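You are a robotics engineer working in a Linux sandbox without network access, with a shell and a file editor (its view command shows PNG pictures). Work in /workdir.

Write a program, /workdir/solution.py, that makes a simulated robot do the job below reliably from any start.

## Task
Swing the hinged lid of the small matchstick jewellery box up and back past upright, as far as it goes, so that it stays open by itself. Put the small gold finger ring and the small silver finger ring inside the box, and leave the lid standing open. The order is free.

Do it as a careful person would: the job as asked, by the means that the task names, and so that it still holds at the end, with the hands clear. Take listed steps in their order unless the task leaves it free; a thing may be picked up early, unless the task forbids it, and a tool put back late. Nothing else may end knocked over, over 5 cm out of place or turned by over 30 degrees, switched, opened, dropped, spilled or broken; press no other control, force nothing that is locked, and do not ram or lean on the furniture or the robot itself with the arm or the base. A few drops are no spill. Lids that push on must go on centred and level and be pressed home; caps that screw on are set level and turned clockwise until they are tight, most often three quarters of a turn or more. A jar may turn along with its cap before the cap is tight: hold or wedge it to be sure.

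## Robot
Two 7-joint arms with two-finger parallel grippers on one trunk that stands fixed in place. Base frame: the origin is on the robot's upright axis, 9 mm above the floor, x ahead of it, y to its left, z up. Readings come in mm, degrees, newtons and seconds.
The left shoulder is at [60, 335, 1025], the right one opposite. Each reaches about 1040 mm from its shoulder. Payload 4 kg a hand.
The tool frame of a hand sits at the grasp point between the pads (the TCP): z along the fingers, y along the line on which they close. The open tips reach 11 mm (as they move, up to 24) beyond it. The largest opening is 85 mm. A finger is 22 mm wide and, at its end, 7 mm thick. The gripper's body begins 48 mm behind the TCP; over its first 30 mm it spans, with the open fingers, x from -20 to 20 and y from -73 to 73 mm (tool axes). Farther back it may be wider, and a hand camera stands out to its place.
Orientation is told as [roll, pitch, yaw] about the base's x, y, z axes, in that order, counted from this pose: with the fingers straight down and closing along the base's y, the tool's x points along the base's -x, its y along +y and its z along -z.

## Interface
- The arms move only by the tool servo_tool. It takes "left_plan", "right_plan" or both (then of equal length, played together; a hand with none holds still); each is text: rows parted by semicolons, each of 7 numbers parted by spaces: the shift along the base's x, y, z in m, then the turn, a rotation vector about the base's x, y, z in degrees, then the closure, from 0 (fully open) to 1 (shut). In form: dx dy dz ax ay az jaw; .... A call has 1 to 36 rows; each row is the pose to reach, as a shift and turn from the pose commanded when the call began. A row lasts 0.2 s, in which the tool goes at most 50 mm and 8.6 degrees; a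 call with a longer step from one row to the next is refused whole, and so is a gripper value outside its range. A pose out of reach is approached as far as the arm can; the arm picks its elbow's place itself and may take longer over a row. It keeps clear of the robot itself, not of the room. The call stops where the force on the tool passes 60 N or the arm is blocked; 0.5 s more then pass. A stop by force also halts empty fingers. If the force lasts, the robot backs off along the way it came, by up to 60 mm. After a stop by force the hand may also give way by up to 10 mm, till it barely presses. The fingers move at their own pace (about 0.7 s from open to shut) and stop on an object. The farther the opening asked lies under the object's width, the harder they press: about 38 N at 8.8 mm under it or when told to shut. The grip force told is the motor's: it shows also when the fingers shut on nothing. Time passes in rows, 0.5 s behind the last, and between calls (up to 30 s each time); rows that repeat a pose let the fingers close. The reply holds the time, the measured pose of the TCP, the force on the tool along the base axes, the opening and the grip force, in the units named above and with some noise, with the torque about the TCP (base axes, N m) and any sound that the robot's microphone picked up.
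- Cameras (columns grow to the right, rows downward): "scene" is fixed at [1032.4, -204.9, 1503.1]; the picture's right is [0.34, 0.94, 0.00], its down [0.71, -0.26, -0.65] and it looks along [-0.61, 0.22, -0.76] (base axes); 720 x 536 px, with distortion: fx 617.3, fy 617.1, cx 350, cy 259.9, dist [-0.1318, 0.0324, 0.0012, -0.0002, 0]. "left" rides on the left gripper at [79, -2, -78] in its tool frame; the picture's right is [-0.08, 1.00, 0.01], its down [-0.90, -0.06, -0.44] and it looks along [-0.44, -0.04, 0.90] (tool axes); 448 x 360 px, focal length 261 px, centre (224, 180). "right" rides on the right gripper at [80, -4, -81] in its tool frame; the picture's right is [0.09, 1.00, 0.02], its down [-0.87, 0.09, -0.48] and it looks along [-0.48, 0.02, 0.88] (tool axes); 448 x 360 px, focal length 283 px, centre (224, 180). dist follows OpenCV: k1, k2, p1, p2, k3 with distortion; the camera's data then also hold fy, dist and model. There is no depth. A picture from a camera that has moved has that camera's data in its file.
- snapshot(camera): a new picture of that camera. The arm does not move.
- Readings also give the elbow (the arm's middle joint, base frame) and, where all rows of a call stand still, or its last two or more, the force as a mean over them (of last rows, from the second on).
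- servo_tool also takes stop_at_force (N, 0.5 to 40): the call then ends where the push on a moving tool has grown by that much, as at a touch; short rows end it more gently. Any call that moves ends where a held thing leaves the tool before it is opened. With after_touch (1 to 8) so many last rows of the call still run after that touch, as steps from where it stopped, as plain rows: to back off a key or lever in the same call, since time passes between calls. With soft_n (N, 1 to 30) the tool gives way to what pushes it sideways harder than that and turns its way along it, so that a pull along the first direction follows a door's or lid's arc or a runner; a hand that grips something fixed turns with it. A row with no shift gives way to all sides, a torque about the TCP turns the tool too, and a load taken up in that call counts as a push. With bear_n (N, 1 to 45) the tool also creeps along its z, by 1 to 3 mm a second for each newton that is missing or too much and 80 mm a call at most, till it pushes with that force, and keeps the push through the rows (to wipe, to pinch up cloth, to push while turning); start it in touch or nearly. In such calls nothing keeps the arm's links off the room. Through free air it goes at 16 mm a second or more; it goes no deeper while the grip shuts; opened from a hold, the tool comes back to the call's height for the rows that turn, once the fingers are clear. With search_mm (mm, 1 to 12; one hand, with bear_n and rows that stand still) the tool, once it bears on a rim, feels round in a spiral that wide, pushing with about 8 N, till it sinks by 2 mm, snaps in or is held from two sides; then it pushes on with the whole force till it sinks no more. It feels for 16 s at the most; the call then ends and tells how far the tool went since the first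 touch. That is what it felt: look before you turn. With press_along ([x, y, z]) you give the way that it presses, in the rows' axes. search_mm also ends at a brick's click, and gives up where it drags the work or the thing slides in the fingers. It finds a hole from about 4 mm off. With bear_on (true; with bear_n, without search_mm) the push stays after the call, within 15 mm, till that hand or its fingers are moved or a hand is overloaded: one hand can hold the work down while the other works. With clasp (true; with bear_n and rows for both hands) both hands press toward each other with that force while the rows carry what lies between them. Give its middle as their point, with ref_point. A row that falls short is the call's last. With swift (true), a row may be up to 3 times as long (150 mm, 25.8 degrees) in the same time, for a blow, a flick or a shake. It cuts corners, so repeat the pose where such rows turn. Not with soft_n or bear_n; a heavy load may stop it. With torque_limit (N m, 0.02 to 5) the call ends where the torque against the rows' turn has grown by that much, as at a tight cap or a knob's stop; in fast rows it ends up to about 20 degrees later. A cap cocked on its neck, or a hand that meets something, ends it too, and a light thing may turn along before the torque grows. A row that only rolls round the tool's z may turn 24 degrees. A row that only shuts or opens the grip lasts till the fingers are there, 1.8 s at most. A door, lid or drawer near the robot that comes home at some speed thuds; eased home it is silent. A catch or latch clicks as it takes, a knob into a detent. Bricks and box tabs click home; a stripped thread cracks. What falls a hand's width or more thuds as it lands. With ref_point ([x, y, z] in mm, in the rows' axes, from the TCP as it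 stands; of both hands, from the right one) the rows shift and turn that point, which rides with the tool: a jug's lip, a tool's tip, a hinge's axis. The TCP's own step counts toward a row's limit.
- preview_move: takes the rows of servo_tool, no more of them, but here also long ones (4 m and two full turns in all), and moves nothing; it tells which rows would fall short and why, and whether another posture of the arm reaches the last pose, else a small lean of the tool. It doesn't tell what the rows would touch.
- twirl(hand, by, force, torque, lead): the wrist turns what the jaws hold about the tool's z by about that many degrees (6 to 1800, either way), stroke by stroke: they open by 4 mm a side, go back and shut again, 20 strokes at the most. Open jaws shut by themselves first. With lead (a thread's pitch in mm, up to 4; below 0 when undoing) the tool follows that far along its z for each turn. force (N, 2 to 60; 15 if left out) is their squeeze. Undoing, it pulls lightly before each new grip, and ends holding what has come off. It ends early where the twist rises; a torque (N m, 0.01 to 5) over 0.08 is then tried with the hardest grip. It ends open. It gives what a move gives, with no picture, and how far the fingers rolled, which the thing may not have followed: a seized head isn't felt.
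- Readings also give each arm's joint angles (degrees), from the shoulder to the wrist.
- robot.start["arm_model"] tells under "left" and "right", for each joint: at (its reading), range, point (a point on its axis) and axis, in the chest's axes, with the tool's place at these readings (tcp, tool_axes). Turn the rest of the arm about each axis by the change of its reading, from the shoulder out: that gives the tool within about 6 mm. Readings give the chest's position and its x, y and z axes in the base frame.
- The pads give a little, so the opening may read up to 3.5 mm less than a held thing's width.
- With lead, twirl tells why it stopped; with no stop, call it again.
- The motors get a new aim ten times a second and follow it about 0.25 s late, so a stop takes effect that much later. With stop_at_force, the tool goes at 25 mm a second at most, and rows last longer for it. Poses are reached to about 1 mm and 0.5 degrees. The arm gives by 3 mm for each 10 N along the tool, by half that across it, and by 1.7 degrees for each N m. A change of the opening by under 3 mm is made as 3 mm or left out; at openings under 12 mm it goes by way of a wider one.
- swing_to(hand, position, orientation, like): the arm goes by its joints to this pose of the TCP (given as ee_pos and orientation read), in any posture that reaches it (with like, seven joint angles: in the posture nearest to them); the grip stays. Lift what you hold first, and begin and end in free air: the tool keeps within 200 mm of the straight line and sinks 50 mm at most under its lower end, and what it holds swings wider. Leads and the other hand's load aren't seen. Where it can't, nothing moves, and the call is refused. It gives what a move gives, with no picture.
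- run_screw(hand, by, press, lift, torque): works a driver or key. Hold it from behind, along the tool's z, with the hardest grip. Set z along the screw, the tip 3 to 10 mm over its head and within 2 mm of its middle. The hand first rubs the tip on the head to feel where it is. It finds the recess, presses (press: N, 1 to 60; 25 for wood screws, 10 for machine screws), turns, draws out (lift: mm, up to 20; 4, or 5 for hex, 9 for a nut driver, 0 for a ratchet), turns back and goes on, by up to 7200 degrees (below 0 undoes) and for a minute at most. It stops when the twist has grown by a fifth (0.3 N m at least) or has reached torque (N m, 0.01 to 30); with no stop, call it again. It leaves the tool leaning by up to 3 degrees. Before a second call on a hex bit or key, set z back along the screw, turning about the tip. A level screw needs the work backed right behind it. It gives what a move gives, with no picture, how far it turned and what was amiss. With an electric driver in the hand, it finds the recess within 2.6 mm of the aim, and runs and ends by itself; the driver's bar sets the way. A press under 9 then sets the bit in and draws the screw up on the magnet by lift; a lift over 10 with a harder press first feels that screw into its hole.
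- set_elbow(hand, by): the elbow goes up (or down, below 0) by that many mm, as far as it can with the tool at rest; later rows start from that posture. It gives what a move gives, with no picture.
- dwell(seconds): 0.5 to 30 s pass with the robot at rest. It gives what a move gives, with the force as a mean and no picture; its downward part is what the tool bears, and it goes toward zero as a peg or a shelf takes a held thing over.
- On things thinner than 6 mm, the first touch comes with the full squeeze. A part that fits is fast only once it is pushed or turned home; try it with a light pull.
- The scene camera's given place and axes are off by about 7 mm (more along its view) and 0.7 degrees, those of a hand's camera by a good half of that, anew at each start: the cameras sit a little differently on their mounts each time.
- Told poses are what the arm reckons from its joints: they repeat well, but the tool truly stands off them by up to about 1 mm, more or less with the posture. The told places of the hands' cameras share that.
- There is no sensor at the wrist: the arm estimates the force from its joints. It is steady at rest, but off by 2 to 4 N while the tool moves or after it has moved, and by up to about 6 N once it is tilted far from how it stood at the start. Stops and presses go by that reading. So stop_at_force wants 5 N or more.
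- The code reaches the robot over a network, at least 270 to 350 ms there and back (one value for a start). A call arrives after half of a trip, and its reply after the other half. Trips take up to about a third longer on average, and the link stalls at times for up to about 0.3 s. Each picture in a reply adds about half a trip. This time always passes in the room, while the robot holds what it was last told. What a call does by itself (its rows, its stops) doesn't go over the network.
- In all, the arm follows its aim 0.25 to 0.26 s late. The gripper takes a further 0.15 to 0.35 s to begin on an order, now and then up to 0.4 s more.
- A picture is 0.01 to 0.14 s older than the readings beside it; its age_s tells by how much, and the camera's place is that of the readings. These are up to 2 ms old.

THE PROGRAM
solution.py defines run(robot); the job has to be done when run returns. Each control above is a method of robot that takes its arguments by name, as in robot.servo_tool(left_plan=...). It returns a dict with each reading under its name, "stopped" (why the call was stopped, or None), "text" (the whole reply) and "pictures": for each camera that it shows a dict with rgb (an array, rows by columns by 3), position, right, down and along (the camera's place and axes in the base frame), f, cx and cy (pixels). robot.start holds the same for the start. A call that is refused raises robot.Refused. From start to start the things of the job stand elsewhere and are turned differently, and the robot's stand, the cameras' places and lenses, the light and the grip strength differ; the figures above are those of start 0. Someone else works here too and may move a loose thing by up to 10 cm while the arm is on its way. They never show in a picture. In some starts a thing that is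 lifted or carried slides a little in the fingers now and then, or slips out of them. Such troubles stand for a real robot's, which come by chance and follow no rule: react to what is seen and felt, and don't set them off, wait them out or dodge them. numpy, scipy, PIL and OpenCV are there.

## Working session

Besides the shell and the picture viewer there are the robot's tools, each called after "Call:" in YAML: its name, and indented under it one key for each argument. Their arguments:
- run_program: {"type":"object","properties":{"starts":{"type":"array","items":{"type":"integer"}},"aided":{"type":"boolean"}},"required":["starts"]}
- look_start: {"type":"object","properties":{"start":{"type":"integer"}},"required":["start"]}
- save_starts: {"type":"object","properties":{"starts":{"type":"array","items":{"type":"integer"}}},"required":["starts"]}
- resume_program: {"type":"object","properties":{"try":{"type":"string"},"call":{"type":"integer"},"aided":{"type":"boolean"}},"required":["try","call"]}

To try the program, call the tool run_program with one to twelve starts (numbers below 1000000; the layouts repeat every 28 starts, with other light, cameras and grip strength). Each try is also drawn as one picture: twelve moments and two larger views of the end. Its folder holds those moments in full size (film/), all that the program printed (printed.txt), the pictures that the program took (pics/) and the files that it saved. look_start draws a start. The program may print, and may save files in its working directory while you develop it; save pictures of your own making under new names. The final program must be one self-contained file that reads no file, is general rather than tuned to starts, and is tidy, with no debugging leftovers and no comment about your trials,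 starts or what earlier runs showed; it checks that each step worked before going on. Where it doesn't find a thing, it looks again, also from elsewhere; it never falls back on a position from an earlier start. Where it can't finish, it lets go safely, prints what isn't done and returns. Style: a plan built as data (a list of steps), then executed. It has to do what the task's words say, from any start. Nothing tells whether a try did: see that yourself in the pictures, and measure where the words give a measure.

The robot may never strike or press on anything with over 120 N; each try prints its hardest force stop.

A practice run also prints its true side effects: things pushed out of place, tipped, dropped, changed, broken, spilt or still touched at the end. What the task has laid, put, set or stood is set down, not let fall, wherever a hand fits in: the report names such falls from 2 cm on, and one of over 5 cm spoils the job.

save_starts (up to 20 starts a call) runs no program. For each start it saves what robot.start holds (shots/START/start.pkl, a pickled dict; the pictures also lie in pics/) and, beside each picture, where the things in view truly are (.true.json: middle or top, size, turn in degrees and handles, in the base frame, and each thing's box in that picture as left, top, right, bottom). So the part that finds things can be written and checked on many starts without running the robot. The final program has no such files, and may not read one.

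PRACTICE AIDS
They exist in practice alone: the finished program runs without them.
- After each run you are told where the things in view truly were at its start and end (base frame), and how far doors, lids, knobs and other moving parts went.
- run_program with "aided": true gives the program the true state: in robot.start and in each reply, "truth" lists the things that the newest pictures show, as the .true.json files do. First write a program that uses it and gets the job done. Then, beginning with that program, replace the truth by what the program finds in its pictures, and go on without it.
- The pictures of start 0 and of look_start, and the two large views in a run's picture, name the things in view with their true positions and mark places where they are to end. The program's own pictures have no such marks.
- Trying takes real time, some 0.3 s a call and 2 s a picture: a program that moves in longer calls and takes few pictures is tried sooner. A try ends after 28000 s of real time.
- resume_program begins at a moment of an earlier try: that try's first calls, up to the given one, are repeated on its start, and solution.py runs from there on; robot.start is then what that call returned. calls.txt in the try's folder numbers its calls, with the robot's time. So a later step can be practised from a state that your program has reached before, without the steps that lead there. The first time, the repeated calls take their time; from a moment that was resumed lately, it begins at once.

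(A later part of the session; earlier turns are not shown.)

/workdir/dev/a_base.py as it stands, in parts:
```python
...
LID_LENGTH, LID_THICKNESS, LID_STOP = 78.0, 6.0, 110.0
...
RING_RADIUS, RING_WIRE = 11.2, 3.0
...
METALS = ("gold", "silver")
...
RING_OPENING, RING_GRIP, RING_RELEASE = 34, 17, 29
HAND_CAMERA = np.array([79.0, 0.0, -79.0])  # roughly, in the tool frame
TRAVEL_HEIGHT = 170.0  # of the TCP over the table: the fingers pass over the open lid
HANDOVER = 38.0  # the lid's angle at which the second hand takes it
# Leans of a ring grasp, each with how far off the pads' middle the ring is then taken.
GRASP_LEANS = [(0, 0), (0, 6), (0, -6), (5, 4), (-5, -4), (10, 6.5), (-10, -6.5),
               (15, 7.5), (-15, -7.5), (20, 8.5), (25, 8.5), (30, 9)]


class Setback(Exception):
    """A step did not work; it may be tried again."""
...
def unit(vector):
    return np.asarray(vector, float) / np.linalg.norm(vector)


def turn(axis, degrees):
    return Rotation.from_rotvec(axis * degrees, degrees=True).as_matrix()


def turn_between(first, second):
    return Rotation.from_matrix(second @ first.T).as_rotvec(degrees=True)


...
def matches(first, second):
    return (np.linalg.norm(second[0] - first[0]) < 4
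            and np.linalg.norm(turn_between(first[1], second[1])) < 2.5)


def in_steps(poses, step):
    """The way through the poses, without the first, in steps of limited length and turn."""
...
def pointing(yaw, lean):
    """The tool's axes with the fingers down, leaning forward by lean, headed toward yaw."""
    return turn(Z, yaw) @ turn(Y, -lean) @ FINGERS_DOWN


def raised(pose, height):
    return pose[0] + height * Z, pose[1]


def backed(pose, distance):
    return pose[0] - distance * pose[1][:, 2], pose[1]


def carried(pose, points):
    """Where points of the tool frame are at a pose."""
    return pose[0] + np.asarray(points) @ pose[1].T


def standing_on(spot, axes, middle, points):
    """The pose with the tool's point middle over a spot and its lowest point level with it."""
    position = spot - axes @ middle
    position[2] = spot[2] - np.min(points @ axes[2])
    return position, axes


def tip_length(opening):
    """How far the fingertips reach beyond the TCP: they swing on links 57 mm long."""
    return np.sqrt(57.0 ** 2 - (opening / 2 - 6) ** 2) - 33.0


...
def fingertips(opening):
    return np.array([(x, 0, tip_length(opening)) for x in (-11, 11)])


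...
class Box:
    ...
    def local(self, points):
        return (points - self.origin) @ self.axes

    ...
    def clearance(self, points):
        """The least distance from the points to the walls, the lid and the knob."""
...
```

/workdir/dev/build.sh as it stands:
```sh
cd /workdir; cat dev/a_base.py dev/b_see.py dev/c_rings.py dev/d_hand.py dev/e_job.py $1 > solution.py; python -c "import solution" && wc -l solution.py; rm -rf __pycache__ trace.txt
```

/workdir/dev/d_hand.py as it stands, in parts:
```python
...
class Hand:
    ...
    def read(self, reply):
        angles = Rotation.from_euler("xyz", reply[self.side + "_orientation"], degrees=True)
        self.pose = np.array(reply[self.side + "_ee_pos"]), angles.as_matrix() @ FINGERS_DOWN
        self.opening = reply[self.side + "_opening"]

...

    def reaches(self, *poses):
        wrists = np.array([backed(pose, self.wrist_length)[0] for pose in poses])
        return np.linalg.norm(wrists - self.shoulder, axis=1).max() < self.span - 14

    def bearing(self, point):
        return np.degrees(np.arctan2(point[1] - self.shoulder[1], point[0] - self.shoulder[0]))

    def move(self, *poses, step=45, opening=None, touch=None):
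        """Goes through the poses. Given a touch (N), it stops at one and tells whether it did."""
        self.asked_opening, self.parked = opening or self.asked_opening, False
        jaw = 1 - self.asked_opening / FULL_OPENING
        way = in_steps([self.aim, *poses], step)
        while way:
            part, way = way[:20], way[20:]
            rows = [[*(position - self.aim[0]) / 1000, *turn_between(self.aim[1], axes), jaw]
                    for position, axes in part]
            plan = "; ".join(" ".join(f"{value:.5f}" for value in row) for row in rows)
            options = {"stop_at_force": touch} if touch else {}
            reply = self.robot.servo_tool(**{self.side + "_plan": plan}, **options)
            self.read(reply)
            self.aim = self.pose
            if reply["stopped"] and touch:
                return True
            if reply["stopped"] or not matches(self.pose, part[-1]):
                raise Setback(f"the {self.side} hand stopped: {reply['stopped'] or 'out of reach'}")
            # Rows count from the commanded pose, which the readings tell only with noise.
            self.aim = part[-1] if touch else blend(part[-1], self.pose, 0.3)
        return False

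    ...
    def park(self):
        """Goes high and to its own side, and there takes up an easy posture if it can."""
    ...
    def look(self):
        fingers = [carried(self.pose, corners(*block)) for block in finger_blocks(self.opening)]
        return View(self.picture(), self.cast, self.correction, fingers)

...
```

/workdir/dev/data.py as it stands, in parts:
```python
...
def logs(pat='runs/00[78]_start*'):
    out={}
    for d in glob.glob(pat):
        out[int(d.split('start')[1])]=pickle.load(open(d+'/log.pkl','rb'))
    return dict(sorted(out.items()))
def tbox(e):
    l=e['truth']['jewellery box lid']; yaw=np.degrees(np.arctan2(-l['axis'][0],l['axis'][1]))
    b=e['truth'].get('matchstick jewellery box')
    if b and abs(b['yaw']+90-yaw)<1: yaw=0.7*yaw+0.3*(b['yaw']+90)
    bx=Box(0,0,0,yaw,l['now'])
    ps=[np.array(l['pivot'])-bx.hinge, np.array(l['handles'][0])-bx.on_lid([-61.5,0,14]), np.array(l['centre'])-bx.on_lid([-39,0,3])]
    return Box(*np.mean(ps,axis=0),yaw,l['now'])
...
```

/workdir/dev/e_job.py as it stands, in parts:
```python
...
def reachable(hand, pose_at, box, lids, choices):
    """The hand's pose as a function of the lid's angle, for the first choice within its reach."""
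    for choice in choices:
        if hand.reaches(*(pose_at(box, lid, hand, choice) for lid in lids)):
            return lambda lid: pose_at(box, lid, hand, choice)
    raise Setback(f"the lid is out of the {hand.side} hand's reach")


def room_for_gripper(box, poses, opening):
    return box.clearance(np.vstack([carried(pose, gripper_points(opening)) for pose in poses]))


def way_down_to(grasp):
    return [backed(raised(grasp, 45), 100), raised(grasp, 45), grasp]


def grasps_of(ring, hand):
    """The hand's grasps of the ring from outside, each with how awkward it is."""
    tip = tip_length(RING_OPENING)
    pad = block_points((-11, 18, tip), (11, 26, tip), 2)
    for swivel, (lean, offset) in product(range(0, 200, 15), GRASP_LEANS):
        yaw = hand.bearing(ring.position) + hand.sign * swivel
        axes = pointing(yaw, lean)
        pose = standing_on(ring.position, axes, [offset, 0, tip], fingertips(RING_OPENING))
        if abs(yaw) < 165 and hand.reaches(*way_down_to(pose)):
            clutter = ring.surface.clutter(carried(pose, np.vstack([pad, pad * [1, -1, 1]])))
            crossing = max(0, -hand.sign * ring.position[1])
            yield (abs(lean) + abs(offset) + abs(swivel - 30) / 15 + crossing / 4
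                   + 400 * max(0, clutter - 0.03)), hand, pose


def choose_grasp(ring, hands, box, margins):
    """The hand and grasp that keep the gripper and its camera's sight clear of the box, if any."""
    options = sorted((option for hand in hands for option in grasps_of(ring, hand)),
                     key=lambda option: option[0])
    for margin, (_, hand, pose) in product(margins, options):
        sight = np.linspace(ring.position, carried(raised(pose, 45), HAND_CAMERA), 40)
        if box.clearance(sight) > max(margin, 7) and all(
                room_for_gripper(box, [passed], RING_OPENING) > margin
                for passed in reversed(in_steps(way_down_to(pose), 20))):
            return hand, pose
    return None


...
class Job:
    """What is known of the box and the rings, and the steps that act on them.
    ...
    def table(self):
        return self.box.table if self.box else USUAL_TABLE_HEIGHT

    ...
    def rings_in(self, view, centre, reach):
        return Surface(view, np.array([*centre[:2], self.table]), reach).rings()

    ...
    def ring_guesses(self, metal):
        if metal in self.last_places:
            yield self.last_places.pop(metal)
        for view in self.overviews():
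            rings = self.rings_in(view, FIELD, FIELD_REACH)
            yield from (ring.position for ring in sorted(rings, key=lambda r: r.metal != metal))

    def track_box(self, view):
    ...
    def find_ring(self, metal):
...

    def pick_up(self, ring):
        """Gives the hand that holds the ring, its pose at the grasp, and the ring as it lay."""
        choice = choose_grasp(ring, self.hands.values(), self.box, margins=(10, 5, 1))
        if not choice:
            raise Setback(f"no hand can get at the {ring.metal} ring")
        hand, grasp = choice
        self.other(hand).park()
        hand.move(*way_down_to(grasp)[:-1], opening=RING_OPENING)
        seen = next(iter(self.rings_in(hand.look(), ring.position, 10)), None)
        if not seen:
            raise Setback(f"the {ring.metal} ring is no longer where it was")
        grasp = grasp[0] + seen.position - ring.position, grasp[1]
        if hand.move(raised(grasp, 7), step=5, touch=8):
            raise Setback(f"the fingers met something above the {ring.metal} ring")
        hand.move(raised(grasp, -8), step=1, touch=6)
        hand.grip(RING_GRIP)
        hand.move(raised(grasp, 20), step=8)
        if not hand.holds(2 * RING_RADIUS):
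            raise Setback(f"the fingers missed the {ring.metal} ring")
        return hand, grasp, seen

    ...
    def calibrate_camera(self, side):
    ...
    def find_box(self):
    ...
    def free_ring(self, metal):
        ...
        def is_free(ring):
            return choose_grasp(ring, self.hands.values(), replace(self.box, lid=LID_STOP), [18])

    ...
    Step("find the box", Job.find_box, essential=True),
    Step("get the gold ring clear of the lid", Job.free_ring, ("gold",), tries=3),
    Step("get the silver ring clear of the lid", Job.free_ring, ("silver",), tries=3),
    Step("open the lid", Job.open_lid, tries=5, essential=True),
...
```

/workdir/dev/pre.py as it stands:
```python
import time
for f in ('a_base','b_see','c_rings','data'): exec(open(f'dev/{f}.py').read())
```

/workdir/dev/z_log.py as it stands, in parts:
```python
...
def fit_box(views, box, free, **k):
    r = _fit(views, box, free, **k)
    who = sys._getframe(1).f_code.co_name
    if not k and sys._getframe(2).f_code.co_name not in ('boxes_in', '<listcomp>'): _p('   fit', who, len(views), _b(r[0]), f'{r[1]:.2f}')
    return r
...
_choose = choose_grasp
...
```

View /workdir/runs/009_start0/film.png

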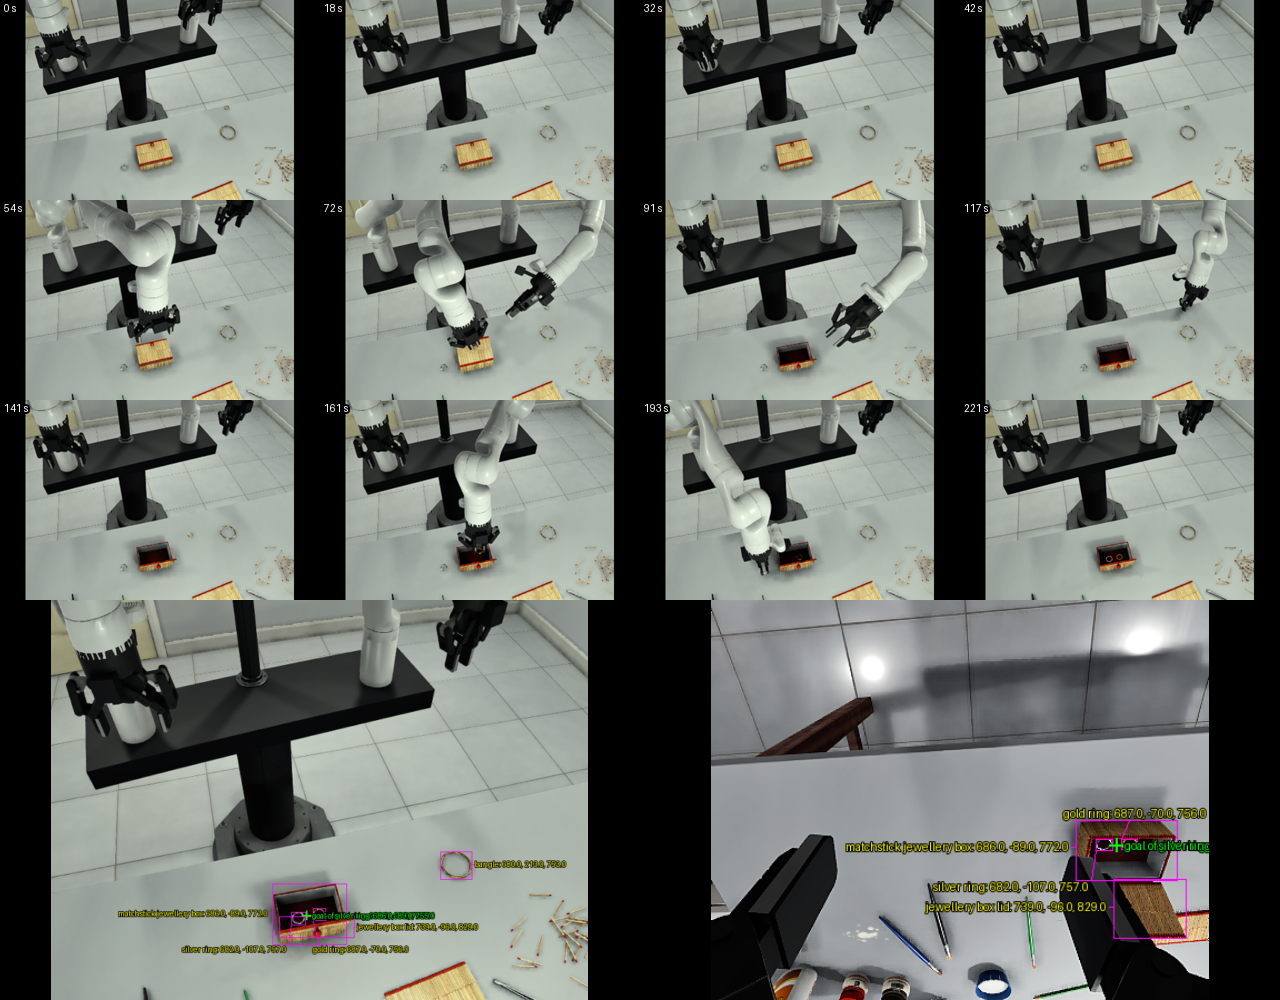

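```bash
cd /workdir && cat > dev/x1.py <<'E'

def run(robot):
    job = Job(robot); h = job.hands['left']; job.hands['right'].park(); h.park()
    def truth(name):
        r = robot.snapshot(camera='left'); return next(t for t in r['truth'] if t['name'] == name), r
    job.calibrate_camera('left'); job.calibrate_camera('right'); job.find_box(); ring = job.find_ring('gold')
    p = ring.position
    import random
    for lean, off, grip in [(0,0,17),(0,8,17),(0,11,17),(5,2,17),(5,6,17),(5,9,17),(10,4,17),(10,6.5,17),(10,9,17),(10,11,17),(15,6,17),(15,8,17),(15,10,17),(15,12,17),(20,8,17),(20,10,17),(20,12,17),(30,9,17),(30,11,17),(30,13,17),(-15,-8,17),(-15,-10,17)]:
        R = pointing(h.bearing(p) + 10, lean)
        G = standing_on(p, R, [off, 0, tip_length(34)], fingertips(34))
        h.move(raised(G, 45), opening=34)
        q = job.rings_in(h.look(), p, 60)[0].position; moved = np.linalg.norm(q - p); p = q
        G = standing_on(p, R, [off, 0, tip_length(34)], fingertips(34))
        h.move(raised(G, 6), step=15); h.move(raised(G, -8), step=1, touch=6); z1 = h.pose[0] - G[0]
        h.grip(grip); z2 = h.pose[0][2] - G[0][2]; o = h.opening; st = ''
        try: h.move(raised(G, 15), step=8); h.move(raised(G, 0.5), step=8)
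        except Setback as e: st = 'LOST'
        print(lean, off, 'prev moved %.1f' % moved, 'touch', z1.round(1), 'after %.1f' % z2, o, h.opening, st)
        h.grip(34); h.move(raised(G, 45))
    h.park()
E
sh dev/build.sh dev/x1.py
```

```text
1092 solution.py
```

Call:
run_program:
  starts: [5,11]
  aided: true

```text
start 5: the program crashed; ended at 124 s after 82 calls; force stops 0; side effects: ring gold is still touched; picture: runs/010_start5/film.png
truly, at the start (base frame, mm): jewellery box lid middle [695.0, 41.0, 812.0], turned to -0.0 degrees (shut 0.0, open 110.0); gold ring middle [655.0, 257.0, 768.0], turned 171.0 degrees; silver ring middle [772.0, -85.0, 768.0], turned -89.0 degrees
truly, at the end (base frame, mm): jewellery box lid middle [695.0, 41.0, 812.0], turned to -0.0 degrees (shut 0.0, open 110.0); gold ring middle [656.0, 254.0, 768.0], turned 164.0 degrees; silver ring middle [772.0, -85.0, 768.0], turned -89.0 degrees; bangle middle [667.0, 341.0, 769.0], turned -90.0 degrees; match middle [783.0, 429.0, 768.0], turned -33.0 degrees; matchstick jewellery box middle [697.0, 41.0, 788.0], turned -90.0 degrees; long matchstick panel middle [890.0, 203.0, 770.0], turned -90.0 degrees; match middle [793.0, 459.0, 770.0], turned 17.0 degrees; match middle [800.0, 459.0, 768.0], turned 112.0 degrees; match middle [839.0, 464.0, 771.0], turned 7.0 degrees; match middle [824.0, 477.0, 768.0], turned -92.0 degrees; match middle [835.0, 492.0, 768.0], turned -79.0 degrees; match middle [854.0, 478.0, 768.0], turned 91.0 degrees; match middle [819.0, 517.0, 768.0], turned -88.0 degrees; match middle [839.0, 506.0, 771.0], turned 65.0 degrees; match middle [838.0, 515.0, 771.0], turned 64.0 degrees
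truly, parts that move: jewellery box lid turns from 0 (shut) to 110 (open) degrees: -0 at the start, -0 to -0 on the way, -0 at the end; tweezer leg turns from 0 (shut) to 4 (open) degrees: -0 at the start, -0 to -0 on the way, -0 at the end
0 0 prev moved 0.6 touch [ 0.2 -0.4 -0. ] after 1.0 21.4 21.4 
0 8 prev moved 1.1 touch [-0.3  0.   0.1] after 1.1 21.4 21.4 
0 11 prev moved 0.8 touch [-0.1 -0.4  0.1] after 1.1 21.4 21.4 
5 2 prev moved 0.7 touch [-0.5  0.1 -0. ] after 2.8 17.6 17.6 
5 6 prev moved 0.6 touch [ 0.1 -0.  -0.1] after 3.4 17.2 17.2 
Traceback (most recent call last):
  File "solution.py", line 1087, in run
    h.grip(grip); z2 = h.pose[0][2] - G[0][2]; o = h.opening; st = ''
    ~~~~~~^^^^^^
  File "solution.py", line 624, in grip
    self.move(self.aim, self.aim, opening=opening)
    ~~~~~~~~~^^^^^^^^^^^^^^^^^^^^^^^^^^^^^^^^^^^^^
  File "solution.py", line 618, in move
    raise Setback(f"the {self.side} hand stopped: {reply['stopped'] or 'out of reach'}")
<run_path>.Setback: the left hand stopped: stopped in row 2 (left hand): the held thing left the tool; the commanded pose is now the measured one

start 11: the program crashed; ended at 110 s after 73 calls; force stops 0; side effects: ring gold is still touched; picture: runs/010_start11/film.png
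truly, at the start (base frame, mm): jewellery box lid middle [694.0, 64.0, 805.0], turned to -0.0 degrees (shut 0.0, open 110.0); gold ring middle [587.0, 297.0, 761.0], turned 142.0 degrees; silver ring middle [664.0, -166.0, 761.0], turned 131.0 degrees; bangle middle [644.0, 361.0, 762.0], turned -86.0 degrees; matchstick jewellery box middle [696.0, 64.0, 781.0], turned -86.0 degrees; match middle [756.0, 435.0, 761.0], turned -57.0 degrees; match middle [781.0, 420.0, 761.0], turned -51.0 degrees; match middle [800.0, 398.0, 761.0], turned -20.0 degrees
truly, at the end (base frame, mm): jewellery box lid middle [694.0, 64.0, 805.0], turned to -0.0 degrees (shut 0.0, open 110.0); gold ring middle [585.0, 292.0, 761.0], turned 148.0 degrees; silver ring middle [664.0, -166.0, 761.0], turned 131.0 degrees; bangle middle [644.0, 361.0, 762.0], turned -86.0 degrees; match middle [756.0, 435.0, 761.0], turned -57.0 degrees; match middle [781.0, 420.0, 761.0], turned -51.0 degrees; match middle [800.0, 398.0, 761.0], turned -20.0 degrees; matchstick jewellery box middle [696.0, 64.0, 781.0], turned -86.0 degrees; match middle [737.0, 507.0, 761.0], turned -86.0 degrees; match middle [816.0, 428.0, 761.0], turned 151.0 degrees; match middle [797.0, 479.0, 763.0], turned 37.0 degrees; match middle [768.0, 521.0, 761.0], turned 53.0 degrees; match middle [782.0, 548.0, 761.0], turned -84.0 degrees
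truly, parts that move: jewellery box lid turns from 0 (shut) to 110 (open) degrees: -0 at the start, -0 to -0 on the way, -0 at the end
0 0 prev moved 1.1 touch [-0.2  0.4 -2. ] after -0.9 21.5 21.5 
0 8 prev moved 0.6 touch [ 0.6  0.3 -1.9] after -0.7 21.1 21.1 
0 11 prev moved 1.5 touch [ 0.4 -0.  -1.8] after -0.7 20.7 20.7 
5 2 prev moved 1.9 touch [-0.4 -0.5 -1.7] after -0.4 20.7 20.7 
Traceback (most recent call last):
  File "solution.py", line 1087, in run
    h.grip(grip); z2 = h.pose[0][2] - G[0][2]; o = h.opening; st = ''
    ~~~~~~^^^^^^
  File "solution.py", line 624, in grip
    self.move(self.aim, self.aim, opening=opening)
    ~~~~~~~~~^^^^^^^^^^^^^^^^^^^^^^^^^^^^^^^^^^^^^
  File "solution.py", line 618, in move
    raise Setback(f"the {self.side} hand stopped: {reply['stopped'] or 'out of reach'}")
<run_path>.Setback: the left hand stopped: stopped in row 1 (left hand): the held thing left the tool; the commanded pose is now the measured one
```

```bash
cd /workdir && cat > dev/x1.py <<'E'

CASES = [(l,o,d,g) for l,o in [(0,0),(5,6),(10,8),(15,9),(25,10)] for d,g in [(0,19.5),(3,17),(3,19.5),(6,17),(6,19.5)]]
def run(robot):
    job = Job(robot); h = job.hands['left']; job.hands['right'].park(); h.park()
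    job.calibrate_camera('left'); job.find_box(); ring = job.find_ring('gold')
    p = ring.position
    def safe(*a, **k):
        try: h.move(*a, **k); return ''
        except Setback as e: return 'LOST'
    for lean, off, deep, grip in CASES:
        R = pointing(h.bearing(p) + 10, lean)
        G = standing_on(p, R, [off, 0, tip_length(34)], fingertips(34))
        h.move(raised(G, 45), opening=34)
        q = job.rings_in(h.look(), p, 60)[0].position; moved = np.linalg.norm(q - p); p = q
        G = standing_on(p, R, [off, 0, tip_length(34)], fingertips(34))
        h.move(raised(G, 4), step=15); h.move(raised(G, -8), step=1, touch=6); z1 = h.pose[0][2] - G[0][2]
        low = raised(h.aim, -deep)
        r = robot.servo_tool(left_plan=f"0 0 {-deep/2000} 0 0 0 {1-34/85}; 0 0 {-deep/1000} 0 0 0 {1-34/85}; 0 0 {-deep/1000} 0 0 0 {1-grip/85}; 0 0 {-deep/1000} 0 0 0 {1-grip/85}")
        h.read(r); h.aim = h.pose if r['stopped'] else low; h.asked_opening = grip
        z2 = h.pose[0][2] - G[0][2] - z1; o = h.opening
        st = safe(raised(G, 15), step=8); o2 = h.opening; st += safe(raised(G, z1 + 1.5), step=8)
        print((lean, off, deep, grip), 'mv %.1f' % moved, 'touch %.1f rise %.1f' % (z1, z2), 'F', r['left_force'][2], r['left_gripper_force'], r['left_orientation'][:2], o, o2, st)
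        safe(h.aim, h.aim, opening=34); safe(raised(G, 45))
    h.park()
E
sh dev/build.sh dev/x1.py
```

```text
1095 solution.py
```

Call:
run_program:
  starts: [5,11]
  aided: true

```text
start 5: the program ran to its end; ended at 391 s after 249 calls; force stops 0; side effects: none; picture: runs/011_start5/film.png
truly, at the start (base frame, mm): jewellery box lid middle [695.0, 41.0, 812.0], turned to -0.0 degrees (shut 0.0, open 110.0); gold ring middle [655.0, 257.0, 768.0], turned 171.0 degrees; silver ring middle [772.0, -85.0, 768.0], turned -89.0 degrees
truly, at the end (base frame, mm): jewellery box lid middle [695.0, 41.0, 812.0], turned to -0.0 degrees (shut 0.0, open 110.0); gold ring middle [634.0, 257.0, 768.0], turned -178.0 degrees; silver ring middle [772.0, -85.0, 768.0], turned -89.0 degrees; bangle middle [667.0, 341.0, 769.0], turned -90.0 degrees; matchstick jewellery box middle [697.0, 41.0, 788.0], turned -90.0 degrees
truly, parts that move: jewellery box lid turns from 0 (shut) to 110 (open) degrees: -0 at the start, -0 to -0 on the way, -0 at the end; tweezer leg turns from 0 (shut) to 4 (open) degrees: -0 at the start, -0 to -0 on the way, -0 at the end
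(0, 0, 0, 19.5) mv 0.7 touch -0.3 rise 1.1 F 1.4 18.8 [0.0, -0.1] 21.4 21.4 
(0, 0, 3, 17) mv 0.6 touch -0.3 rise 1.0 F 6.0 20.5 [0.1, -0.4] 21.4 21.4 
(0, 0, 3, 19.5) mv 1.1 touch -0.4 rise 1.1 F 6.5 18.4 [0.1, -0.1] 21.4 21.4 
(0, 0, 6, 17) mv 2.0 touch -0.1 rise 0.8 F 10.3 20.3 [0.1, -0.1] 21.4 21.4 
(0, 0, 6, 19.5) mv 2.5 touch -0.2 rise 1.0 F 9.1 18.4 [0.0, -0.3] 21.1 21.1 
(5, 6, 0, 19.5) mv 1.9 touch -0.3 rise 1.0 F 2.8 19.4 [0.0, -5.2] 20.7 20.7 
(5, 6, 3, 17) mv 0.1 touch -0.3 rise 1.0 F 6.7 19.4 [0.0, -5.0] 20.7 12.9 LOST
(5, 6, 3, 19.5) mv 10.9 touch -0.4 rise 0.9 F 7.5 8.0 [0.1, -5.1] 20.7 20.7 
(5, 6, 6, 17) mv 0.4 touch -0.5 rise 1.1 F 9.7 21.9 [0.0, -5.1] 20.7 20.7 
(5, 6, 6, 19.5) mv 1.8 touch -0.4 rise 1.1 F 10.7 20.0 [0.0, -5.2] 20.7 20.7 
(10, 8, 0, 19.5) mv 1.4 touch -0.3 rise 0.8 F 2.3 5.6 [0.1, -9.9] 20.7 20.7 
(10, 8, 3, 17) mv 0.6 touch -0.2 rise 1.1 F 6.4 19.7 [0.0, -10.2] 20.7 20.7 
(10, 8, 3, 19.5) mv 1.8 touch -0.0 rise 0.6 F 7.2 5.6 [0.1, -10.0] 20.7 20.7 
(10, 8, 6, 17) mv 0.6 touch -0.3 rise 1.0 F 10.9 19.6 [0.0, -10.1] 20.7 20.7 
(10, 8, 6, 19.5) mv 1.4 touch -0.2 rise 0.9 F 10.1 8.7 [0.1, -10.5] 20.7 20.7 
(15, 9, 0, 19.5) mv 0.9 touch -0.3 rise 0.9 F 1.8 4.5 [0.0, -15.3] 20.7 20.7 
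(15, 9, 3, 17) mv 0.7 touch -0.3 rise 0.7 F 6.4 21.9 [0.1, -15.1] 20.7 20.7 
(15, 9, 3, 19.5) mv 1.1 touch -0.2 rise 0.9 F 6.6 39.2 [0.0, -15.2] 20.7 20.7 
(15, 9, 6, 17) mv 1.1 touch -0.4 rise 1.0 F 11.3 19.2 [0.1, -15.4] 20.7 20.7 
(15, 9, 6, 19.5) mv 1.1 touch -0.4 rise 0.7 F 11.1 39.0 [0.1, -15.4] 20.7 20.7 
(25, 10, 0, 19.5) mv 1.9 touch -0.4 rise 1.0 F 2.6 38.9 [0.1, -24.8] 20.7 20.7 
(25, 10, 3, 17) mv 0.4 touch -0.4 rise 1.0 F 7.5 19.1 [0.0, -25.2] 20.7 20.7 
(25, 10, 3, 19.5) mv 2.0 touch -0.1 rise 0.7 F 7.1 39.6 [0.0, -25.4] 20.7 20.7 
(25, 10, 6, 17) mv 0.4 touch -0.4 rise 1.0 F 11.8 19.4 [0.1, -25.1] 20.7 20.7 
(25, 10, 6, 19.5) mv 1.2 touch 0.0 rise 0.6 F 10.0 39.5 [0.0, -25.5] 20.7 20.7

start 11: the program ran to its end; ended at 397 s after 249 calls; force stops 0; side effects: none; picture: runs/011_start11/film.png
truly, at the start (base frame, mm): jewellery box lid middle [694.0, 64.0, 805.0], turned to -0.0 degrees (shut 0.0, open 110.0); gold ring middle [587.0, 297.0, 761.0], turned 142.0 degrees; silver ring middle [664.0, -166.0, 761.0], turned 131.0 degrees; bangle middle [644.0, 361.0, 762.0], turned -86.0 degrees; matchstick jewellery box middle [696.0, 64.0, 781.0], turned -86.0 degrees; match middle [756.0, 435.0, 761.0], turned -57.0 degrees; match middle [781.0, 420.0, 761.0], turned -51.0 degrees; match middle [800.0, 398.0, 761.0], turned -20.0 degrees
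truly, at the end (base frame, mm): jewellery box lid middle [694.0, 64.0, 805.0], turned to -0.0 degrees (shut 0.0, open 110.0); gold ring middle [567.0, 306.0, 761.0], turned 151.0 degrees; silver ring middle [664.0, -166.0, 761.0], turned 131.0 degrees; bangle middle [644.0, 361.0, 762.0], turned -86.0 degrees; matchstick jewellery box middle [696.0, 64.0, 781.0], turned -86.0 degrees
truly, parts that move: jewellery box lid turns from 0 (shut) to 110 (open) degrees: -0 at the start, -0 to -0 on the way, -0 at the end; blue matchbox tray slides from 0 (shut) to 40 (open) mm: 0 at the start, 0 to 0 on the way, 0 at the end
(0, 0, 0, 19.5) mv 0.9 touch -2.1 rise 0.8 F 2.0 16.9 [0.0, 0.0] 21.5 21.5 
(0, 0, 3, 17) mv 0.9 touch -2.3 rise 1.1 F 9.5 17.5 [0.1, 0.1] 21.1 21.1 
(0, 0, 3, 19.5) mv 1.9 touch -2.0 rise 0.7 F 8.0 16.3 [0.0, -0.3] 21.1 21.1 
(0, 0, 6, 17) mv 1.1 touch -2.0 rise 1.0 F 13.5 17.7 [0.1, -0.1] 21.1 21.1 
(0, 0, 6, 19.5) mv 1.5 touch -2.0 rise 0.7 F 12.0 16.6 [0.0, -0.1] 20.7 20.7 
(5, 6, 0, 19.5) mv 1.5 touch -2.2 rise 3.8 F 2.0 0.0 [-0.1, -5.1] 19.6 19.6 
(5, 6, 3, 17) mv 3.9 touch -2.3 rise 1.2 F 8.8 17.2 [0.2, -5.1] 20.7 14.4 LOST
(5, 6, 3, 19.5) mv 2.1 touch -2.0 rise 3.4 F 0.8 0.1 [0.2, -4.8] 20.0 20.0 
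(5, 6, 6, 17) mv 4.6 touch -2.0 rise 0.9 F 13.4 17.3 [0.2, -5.0] 20.7 17.0 LOST
(5, 6, 6, 19.5) mv 6.6 touch -2.1 rise 1.0 F 12.8 17.1 [0.1, -5.3] 20.7 20.7 
(10, 8, 0, 19.5) mv 0.4 touch -2.0 rise 0.7 F 4.9 16.8 [0.0, -10.1] 20.7 20.7 
(10, 8, 3, 17) mv 0.4 touch -2.1 rise 0.8 F 5.9 17.7 [0.0, -10.2] 20.7 20.7 
(10, 8, 3, 19.5) mv 0.4 touch -2.0 rise 0.8 F 8.5 5.2 [0.0, -10.1] 20.7 20.7 
(10, 8, 6, 17) mv 2.0 touch -2.0 rise 0.8 F 13.3 17.2 [0.1, -10.5] 20.7 20.7 
(10, 8, 6, 19.5) mv 0.9 touch -2.1 rise 0.9 F 13.0 15.1 [0.1, -10.2] 20.7 20.7 
(15, 9, 0, 19.5) mv 2.1 touch -1.9 rise 0.7 F 4.7 16.8 [0.0, -15.0] 20.7 20.7 
(15, 9, 3, 17) mv 0.4 touch -2.1 rise 0.9 F 7.9 17.7 [0.0, -15.3] 20.7 20.7 
(15, 9, 3, 19.5) mv 1.4 touch -2.2 rise 1.0 F 9.2 28.7 [0.0, -14.9] 20.7 20.7 
(15, 9, 6, 17) mv 1.4 touch -2.1 rise 1.0 F 11.2 17.4 [0.0, -15.1] 20.7 20.7 
(15, 9, 6, 19.5) mv 0.9 touch -2.2 rise 1.0 F 13.1 29.4 [0.0, -15.2] 20.7 20.7 
(25, 10, 0, 19.5) mv 1.4 touch -2.0 rise 0.8 F 3.6 17.1 [0.0, -25.2] 20.7 20.7 
(25, 10, 3, 17) mv 0.1 touch -2.2 rise 0.8 F 9.7 17.9 [0.1, -25.2] 20.7 20.7 
(25, 10, 3, 19.5) mv 1.0 touch -2.1 rise 0.8 F 9.6 7.0 [0.0, -25.3] 20.7 20.7 
(25, 10, 6, 17) mv 0.6 touch -2.1 rise 0.7 F 16.2 17.7 [0.0, -25.6] 20.7 20.7 
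(25, 10, 6, 19.5) mv 0.6 touch -2.1 rise 0.6 F 14.4 28.8 [0.0, -25.4] 20.7 20.7
```

```bash
cd /workdir && python - <<'E'
s=open('dev/x1.py').read()
s=s.replace(s.split('\n')[1],"CASES = [(l,o,0,17) for l,o in [(2,0),(-2,0),(4,0),(-4,0),(2,8),(-2,-8),(5,9),(-5,-9),(5,11),(-5,-11),(5,13),(-5,-13),(10,7),(-10,-7),(10,9),(-10,-9),(10,11),(-10,-11),(10,13),(-10,-13),(10,15),(-10,-15),(20,7),(-20,-7),(20,9),(-20,-9),(20,11),(-20,-11),(20,13),(-20,-13),(20,15),(-20,-15)]]")
s=s.replace("print((lean, off, deep, grip), 'mv %.1f' % moved, 'touch %.1f rise %.1f' % (z1, z2), 'F', r['left_force'][2], r['left_gripper_force'], r['left_orientation'][:2], o, o2, st)","print(lean, off, '| %.1f' % z2, o, o2, st)")
s=s.replace("st = safe(raised(G, 15), step=8);","st = safe(raised(G, 15), (G[0]+[30,-40,12],G[1]), raised(G, 12), step=12);")
open('dev/x1.py','w').write(s)
E
sh dev/build.sh dev/x1.py
```

```text
1095 solution.py
```

Call:
run_program:
  starts: [5,11]
  aided: true

```text
start 5: the program crashed; ended at 463 s after 258 calls; force stops 0; side effects: none; picture: runs/012_start5/film.png
truly, at the start (base frame, mm): jewellery box lid middle [695.0, 41.0, 812.0], turned to -0.0 degrees (shut 0.0, open 110.0); gold ring middle [655.0, 257.0, 768.0], turned 171.0 degrees; silver ring middle [772.0, -85.0, 768.0], turned -89.0 degrees
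truly, at the end (base frame, mm): jewellery box lid middle [695.0, 41.0, 812.0], turned to -0.0 degrees (shut 0.0, open 110.0); gold ring middle [764.0, 256.0, 768.0], turned 9.0 degrees; silver ring middle [772.0, -85.0, 768.0], turned -89.0 degrees; bangle middle [667.0, 341.0, 769.0], turned -90.0 degrees; match middle [835.0, 387.0, 768.0], turned -104.0 degrees; match middle [783.0, 429.0, 768.0], turned -33.0 degrees; long matchstick panel middle [890.0, 203.0, 770.0], turned -90.0 degrees; match middle [847.0, 387.0, 768.0], turned -77.0 degrees; matchstick jewellery box middle [697.0, 41.0, 788.0], turned -90.0 degrees; match middle [858.0, 392.0, 768.0], turned 91.0 degrees; match middle [874.0, 391.0, 768.0], turned -85.0 degrees; match middle [793.0, 459.0, 770.0], turned 17.0 degrees; match middle [800.0, 459.0, 768.0], turned 112.0 degrees; match middle [855.0, 427.0, 770.0], turned 94.0 degrees; card strip middle [903.0, 123.0, 767.0], its own corners [[867.0, 137.0, 767.0], [871.0, 100.0, 767.0], [939.0, 108.0, 767.0], [934.0, 145.0, 767.0]], 100% lying open; match middle [839.0, 464.0, 771.0], turned 7.0 degrees
truly, parts that move: jewellery box lid turns from 0 (shut) to 110 (open) degrees: -0 at the start, -0 to -0 on the way, -0 at the end; tweezer leg turns from 0 (shut) to 4 (open) degrees: -0 at the start, -0 to -0 on the way, -0 at the end
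2 0 | 3.7 16.8 17.6 
-2 0 | 3.4 17.2 17.2 
4 0 | 3.0 17.2 17.2 
-4 0 | 2.7 17.2 17.2 
2 8 | 1.0 21.4 21.4 
-2 -8 | 0.9 21.4 21.4 
5 9 | 3.9 17.6 17.6 
-5 -9 | 1.0 21.4 21.4 
5 11 | 0.8 21.1 21.1 
-5 -11 | 1.0 20.7 20.7 
5 13 | 0.8 20.7 20.7 
-5 -13 | 1.2 16.8 16.8 
10 7 | 0.7 21.4 13.3 LOST
-10 -7 | 0.8 21.4 21.4 
10 9 | 1.2 21.4 21.4 
-10 -9 | 1.1 21.4 21.4 
10 11 | 1.0 21.4 21.4 
-10 -11 | 0.7 21.4 21.4 
10 13 | 1.0 16.4 16.4 
-10 -13 | 1.2 16.4 16.4 
10 15 | 1.1 16.4 16.4 
-10 -15 | 1.1 16.8 16.4 
20 7 | 2.7 17.2 16.4 
-20 -7 | 2.8 17.2 17.6 LOST
20 9 | 3.2 16.0 17.9 LOST
-20 -9 | 1.1 21.4 21.4 LOST
Traceback (most recent call last):
  File "solution.py", line 1085, in run
    q = job.rings_in(h.look(), p, 60)[0].position; moved = np.linalg.norm(q - p); p = q
        ~~~~~~~~~~~~~~~~~~~~~~~~~~~~~^^^
IndexError: list index out of range

start 11: the program ran to its end; ended at 552 s after 312 calls; force stops 0; side effects: none; picture: runs/012_start11/film.png
truly, at the start (base frame, mm): jewellery box lid middle [694.0, 64.0, 805.0], turned to -0.0 degrees (shut 0.0, open 110.0); gold ring middle [587.0, 297.0, 761.0], turned 142.0 degrees; silver ring middle [664.0, -166.0, 761.0], turned 131.0 degrees; bangle middle [644.0, 361.0, 762.0], turned -86.0 degrees; matchstick jewellery box middle [696.0, 64.0, 781.0], turned -86.0 degrees; match middle [756.0, 435.0, 761.0], turned -57.0 degrees; match middle [781.0, 420.0, 761.0], turned -51.0 degrees; match middle [800.0, 398.0, 761.0], turned -20.0 degrees
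truly, at the end (base frame, mm): jewellery box lid middle [694.0, 64.0, 805.0], turned to -0.0 degrees (shut 0.0, open 110.0); gold ring middle [608.0, 298.0, 761.0], turned 129.0 degrees; silver ring middle [664.0, -166.0, 761.0], turned 131.0 degrees; bangle middle [644.0, 361.0, 762.0], turned -86.0 degrees; matchstick jewellery box middle [696.0, 64.0, 781.0], turned -86.0 degrees
truly, parts that move: jewellery box lid turns from 0 (shut) to 110 (open) degrees: -0 at the start, -0 to -0 on the way, -0 at the end
2 0 | 3.4 17.8 17.8 
-2 0 | 3.7 17.0 17.0 
4 0 | 2.6 17.0 17.0 
-4 0 | 3.0 18.1 17.8 
2 8 | 1.1 21.5 21.5 
-2 -8 | 1.2 21.5 21.5 
5 9 | 1.1 21.1 21.1 
-5 -9 | 0.8 21.1 21.1 
5 11 | 0.9 20.7 20.7 
-5 -11 | 1.0 20.7 20.7 
5 13 | 1.0 20.7 20.7 
-5 -13 | 0.8 17.0 17.0 
10 7 | 1.6 20.7 20.7 
-10 -7 | 0.7 20.7 20.7 
10 9 | 1.0 20.7 20.7 
-10 -9 | 1.1 20.7 20.7 
10 11 | 1.2 20.7 20.7 
-10 -11 | 0.9 20.7 20.7 
10 13 | 1.0 20.7 20.7 
-10 -13 | 1.0 20.7 20.7 
10 15 | 0.5 20.7 20.7 
-10 -15 | 1.2 17.0 17.0 
20 7 | 3.1 17.0 17.0 
-20 -7 | 2.9 17.0 17.0 
20 9 | 3.9 16.6 16.6 
-20 -9 | 3.1 14.8 17.8 LOST
20 11 | 1.0 20.7 20.7 
-20 -11 | 1.0 20.7 20.7 
20 13 | 0.8 20.7 20.7 
-20 -13 | 0.7 20.7 20.7 
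20 15 | 0.9 20.7 20.7 
-20 -15 | 1.0 16.6 17.0
```

```bash
cd /workdir && cat > dev/x2.py <<'E'

def run(robot):
    job = Job(robot); h = job.hands['left']; job.hands['right'].park(); h.park()
    for az in (-20, 5):
      for r in (700, 712, 718, 722, 726, 730):
        pose = (np.array([*(h.shoulder[:2] + r * turn(Z, az)[:2, 0]), 845.]), pointing(az + 30, 0))
        try: h.move(pose); st = ''
        except Setback as e: st = str(e)
        d = h.span - np.linalg.norm(backed(pose, h.wrist_length)[0] - h.shoulder)
        rep = robot.dwell(seconds=0.5)
        print(az, r, 'margin %.1f' % d, (h.pose[0] - pose[0]).round(1), turn_between(pose[1], h.pose[1]).round(1), rep['left_joint angles'][3], st)
      h.park()
E
sh dev/build.sh dev/x2.py; cat > dev/k2.py <<'E'
exec(open('dev/pre.py').read())
L=logs()
for s in L:
    t=L[s][7]['truth']; tb=tbox(L[s][0])
    print(s,[(n,tb.local(np.array(t[n+' ring']['centre']))[:2].round(),round(min(np.hypot(t[n+' ring']['centre'][0]-60,t[n+' ring']['centre'][1]-y) for y in (335,-335)))) for n in METALS])
E
python dev/k2.py
```

```text
1083 solution.py
1 [('gold', array([ 57., 314.]), 685), ('silver', array([-99., -67.]), 591)]
2 [('gold', array([-118.,  304.]), 570), ('silver', array([ -97., -292.]), 509)]
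3 [('gold', array([ 60., 229.]), 680), ('silver', array([ -50., -289.]), 619)]
4 [('gold', array([-143.,   60.]), 581), ('silver', array([ -56., -382.]), 572)]
5 [('gold', array([-42., 216.]), 600), ('silver', array([  75., -126.]), 755)]
6 [('gold', array([67., 63.]), 722), ('silver', array([ -61., -162.]), 582)]
7 [('gold', array([-92., 129.]), 540), ('silver', array([-107., -351.]), 553)]
8 [('gold', array([ 64., 181.]), 682), ('silver', array([ -66., -236.]), 621)]
9 [('gold', array([-106.,  179.]), 544), ('silver', array([  36., -373.]), 636)]
10 [('gold', array([-122.,  215.]), 512), ('silver', array([  44., -326.]), 707)]
11 [('gold', array([-92., 240.]), 528), ('silver', array([ -48., -228.]), 627)]
12 [('gold', array([ 43., 397.]), 669), ('silver', array([  10., -137.]), 693)]
13 [('gold', array([-81., 217.]), 524), ('silver', array([-112., -210.]), 564)]
```

Call:
run_program:
  starts: [0]
  aided: true

```text
start 0: the program ran to its end; ended at 51 s after 32 calls; force stops 0; side effects: none; picture: runs/013_start0/film.png
truly, at the start (base frame, mm): jewellery box lid middle [679.0, -89.0, 796.0], turned to -0.0 degrees (shut 0.0, open 110.0); gold ring middle [573.0, 271.0, 752.0], turned 57.0 degrees; jewellery box top [681.0, -89.0, 755.0], turned -96.0 degrees; silver ring middle [681.0, -198.0, 753.0], turned -70.0 degrees; matchstick jewellery box middle [681.0, -89.0, 772.0], turned -96.0 degrees; bangle middle [680.0, 213.0, 753.0], turned -96.0 degrees
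truly, at the end (base frame, mm): jewellery box lid middle [679.0, -89.0, 796.0], turned to -0.0 degrees (shut 0.0, open 110.0); gold ring middle [573.0, 271.0, 752.0], turned 57.0 degrees; jewellery box top [681.0, -89.0, 755.0], turned -96.0 degrees; silver ring middle [681.0, -198.0, 753.0], turned -70.0 degrees; bangle middle [680.0, 213.0, 753.0], turned -96.0 degrees; matchstick jewellery box middle [681.0, -89.0, 772.0], turned -96.0 degrees
truly, parts that move: jewellery box lid turns from 0 (shut) to 110 (open) degrees: -0 at the start, -0 to -0 on the way, -0 at the end; tweezer leg turns from 0 (shut) to 4 (open) degrees: -0 at the start, -0 to -0 on the way, -0 at the end
-20 700 margin 23.2 [ 0.2 -0.9 -0.2] [-0.1  0.2  0.4] 29.6 
-20 712 margin 11.4 [-0.3  0.  -0.7] [0.1 0.  0.1] 21.6 
-20 718 margin 5.5 [ 0.2  0.6 -0.3] [ 0.  -0.1  0.2] 16.3 
-20 722 margin 1.6 [0.7 0.2 1. ] [ 0.  -0.1  0.2] 10.9 
-20 726 margin -2.3 [-0.2  0.2 -0.7] [ 0.  -0.1  0.2] 3.1 
-20 730 margin -6.3 [-2.1  0.6 -0.5] [-0.1 -0.3 -0.2] 1.1 
5 700 margin 23.2 [ 0.8 -0.8  0.3] [-0.3  0.   0. ] 28.4 
5 712 margin 11.4 [-0.6  0.3 -0.4] [-0.2 -0.   0.1] 20.4 
5 718 margin 5.5 [-0.9 -0.2  0.2] [-0.2 -0.   0.1] 14.4 
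5 722 margin 1.6 [ 0.4 -0.2  0.3] [ 0.3 -0.2  0. ] 8.4 
5 726 margin -2.3 [-1.5  0.2  0.1] [ 0.2 -0.2  0. ] 2.3 
5 730 margin -6.3 [-5.5 -0.2  0. ] [ 0.3 -0.2  0. ] 2.3 the left hand stopped: out of reach
```

```bash
cd /workdir && python - <<'E'
def sub(f, *pairs):
    s=open(f).read()
    for a,b in zip(pairs[::2],pairs[1::2]):
        assert s.count(a)==1,(f,a,s.count(a)); s=s.replace(a,b)
    open(f,'w').write(s)
sub('dev/a_base.py','''# Leans of a ring grasp, each with how far off the pads' middle the ring is then taken.
GRASP_LEANS = [(0, 0), (0, 6), (0, -6), (5, 4), (-5, -4), (10, 6.5), (-10, -6.5),
               (15, 7.5), (-15, -7.5), (20, 8.5), (25, 8.5), (30, 9)]
''','''# Leans of a ring grasp, each with how far off the pads' middle the ring is taken: the wire is so
# thin that leaning pads catch it only with the corners that touch the table.
GRASP_LEANS = [(0, 0), (0, 7), (0, -7), (10, 9.7), (-10, -9.7), (15, 10.2), (22, 11), (30, 11)]
''')
sub('dev/d_hand.py','''    def reaches(self, *poses):
        wrists = np.array([backed(pose, self.wrist_length)[0] for pose in poses])
        return np.linalg.norm(wrists - self.shoulder, axis=1).max() < self.span - 14
''','''    def within_reach(self, pose, reserve=14):
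        """The pose, drawn toward the shoulder if it leaves the arm less than that reserve."""
        stretch = backed(pose, self.wrist_length)[0] - self.shoulder
        excess = max(0, np.linalg.norm(stretch) + reserve - self.span)
        return pose[0] - excess * unit(stretch), pose[1]

    def reaches(self, pose, reserve=14):
        return np.array_equal(self.within_reach(pose, reserve)[0], pose[0])
''','''        self.asked_opening, self.parked = opening or self.asked_opening, False
''','''        self.asked_opening = opening or self.asked_opening
        self.parked = self.parked and matches(self.aim, poses[-1])
''')
sub('dev/e_job.py','''        if hand.reaches(*(pose_at(box, lid, hand, choice) for lid in lids)):''','''        if all(hand.reaches(pose_at(box, lid, hand, choice)) for lid in lids):''',
'''def way_down_to(grasp):
    return [backed(raised(grasp, 45), 100), raised(grasp, 45), grasp]
''','''def way_down_to(grasp, hand):
    return [hand.within_reach(raised(grasp, TRAVEL_HEIGHT - 25)), raised(grasp, 45), grasp]
''',
'hand.reaches(*way_down_to(pose))','hand.reaches(raised(pose, 45), reserve=3)',
'''            yield (abs(lean) + abs(offset)''','''            yield (2 * abs(lean) + abs(offset)''',
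'''def choose_grasp(ring, hands, box, margins):
    """The hand and grasp that keep the gripper and its camera's sight clear of the box, if any."""
    options = sorted((option for hand in hands for option in grasps_of(ring, hand)),
                     key=lambda option: option[0])
    for margin, (_, hand, pose) in product(margins, options):
        sight = np.linspace(ring.position, carried(raised(pose, 45), HAND_CAMERA), 40)
        if box.clearance(sight) > max(margin, 7) and all(
                room_for_gripper(box, [passed], RING_OPENING) > margin
                for passed in reversed(in_steps(way_down_to(pose), 20))):
            return hand, pose
    return None
''','''def choose_grasp(ring, hands, box, least_room):
    """The hand and grasp that are easiest and keep best clear of the box, if there are any."""
    options = [option for hand in hands for option in grasps_of(ring, hand)]
    lowest, best = np.inf, None
    for cost, hand, pose in sorted(options, key=lambda option: option[0]):
        if cost < lowest and room_for_gripper(box, [pose], RING_OPENING) > least_room:
            room = room_for_gripper(box, in_steps(way_down_to(pose, hand), 20), RING_OPENING)
            cost += max(0, 12 - room) ** 2 / 4
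            if room > least_room and cost < lowest:
                lowest, best = cost, (hand, pose)
    return best
''',
'margins=(10, 5, 1))','least_room=1)','replace(self.box, lid=LID_STOP), [18])','replace(self.box, lid=LID_STOP), 18)',
'''        hand.move(*way_down_to(grasp)[:-1], opening=RING_OPENING)
        seen = next(iter(self.rings_in(hand.look(), ring.position, 10)), None)
        if not seen:
            raise Setback(f"the {ring.metal} ring is no longer where it was")
        grasp = grasp[0] + seen.position - ring.position, grasp[1]
        if hand.move(raised(grasp, 7), step=5, touch=8):
            raise Setback(f"the fingers met something above the {ring.metal} ring")
        hand.move(raised(grasp, -8), step=1, touch=6)
        hand.grip(RING_GRIP)
''','''        hand.move(*way_down_to(grasp, hand)[:-1], opening=RING_OPENING)
        view = hand.look()
        hidden = self.box.clearance(np.linspace(ring.position, view.position, 40)) < RING_RADIUS
        for _ in range(2):
            seen = self.rings_in(view, ring.position, 10)
            if seen:
                grasp, ring = (grasp[0] + seen[0].position - ring.position, grasp[1]), seen[0]
            elif not hidden:
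                raise Setback(f"the {ring.metal} ring is no longer where it was")
            # Where the ring is seen depends on the table's height, so a new height means a new aim.
            if abs(self.feel_table(hand, grasp)) < 1 or not seen:
                break
        hand.grip(RING_GRIP)
''','return hand, grasp, seen','return hand, grasp, ring',
'''    def pick_up(self, ring):''','''    def feel_table(self, hand, pose):
        """Lowers the fingers to the table; notes and gives how much higher it is than thought."""
        if hand.move(raised(pose, 6), step=5, touch=8):
            raise Setback("the fingers met something above the table")
        if not hand.move(raised(pose, -9), step=1, touch=6):
            raise Setback("the fingers did not feel the table")
        rise = hand.pose[0][2] - pose[0][2]
        self.box = replace(self.box, table=self.table + rise)
        return rise

    def pick_up(self, ring):''',
'''            yield from (ring.position for ring in sorted(rings, key=lambda r: r.metal != metal))
''','''            self.last_places = {ring.metal: ring.position for ring in rings} | self.last_places
            yield from (ring.position for ring in sorted(rings, key=lambda r: r.metal != metal))
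''','("gold",), tries=3','("gold",), tries=5','("silver",), tries=3','("silver",), tries=5')
open('dev/sub.py','w').write('''def sub(f, *pairs):
    s=open(f).read()
    for a,b in zip(pairs[::2],pairs[1::2]):
        assert s.count(a)==1,(f,a,s.count(a)); s=s.replace(a,b)
    open(f,'w').write(s)
''')
sub('dev/z_log.py','def choose_grasp(ring, hands, box, margins):\n    r = _choose(ring, hands, box, margins)','def choose_grasp(ring, hands, box, least_room):\n    margins = least_room; r = _choose(ring, hands, box, margins)',
"not in ('boxes_in', '<listcomp>')","not in ('boxes_in', '<listcomp>', '<genexpr>') and r[1] > 0.53")
E
sh dev/build.sh dev/z_log.py
```

```text
1142 solution.py
```

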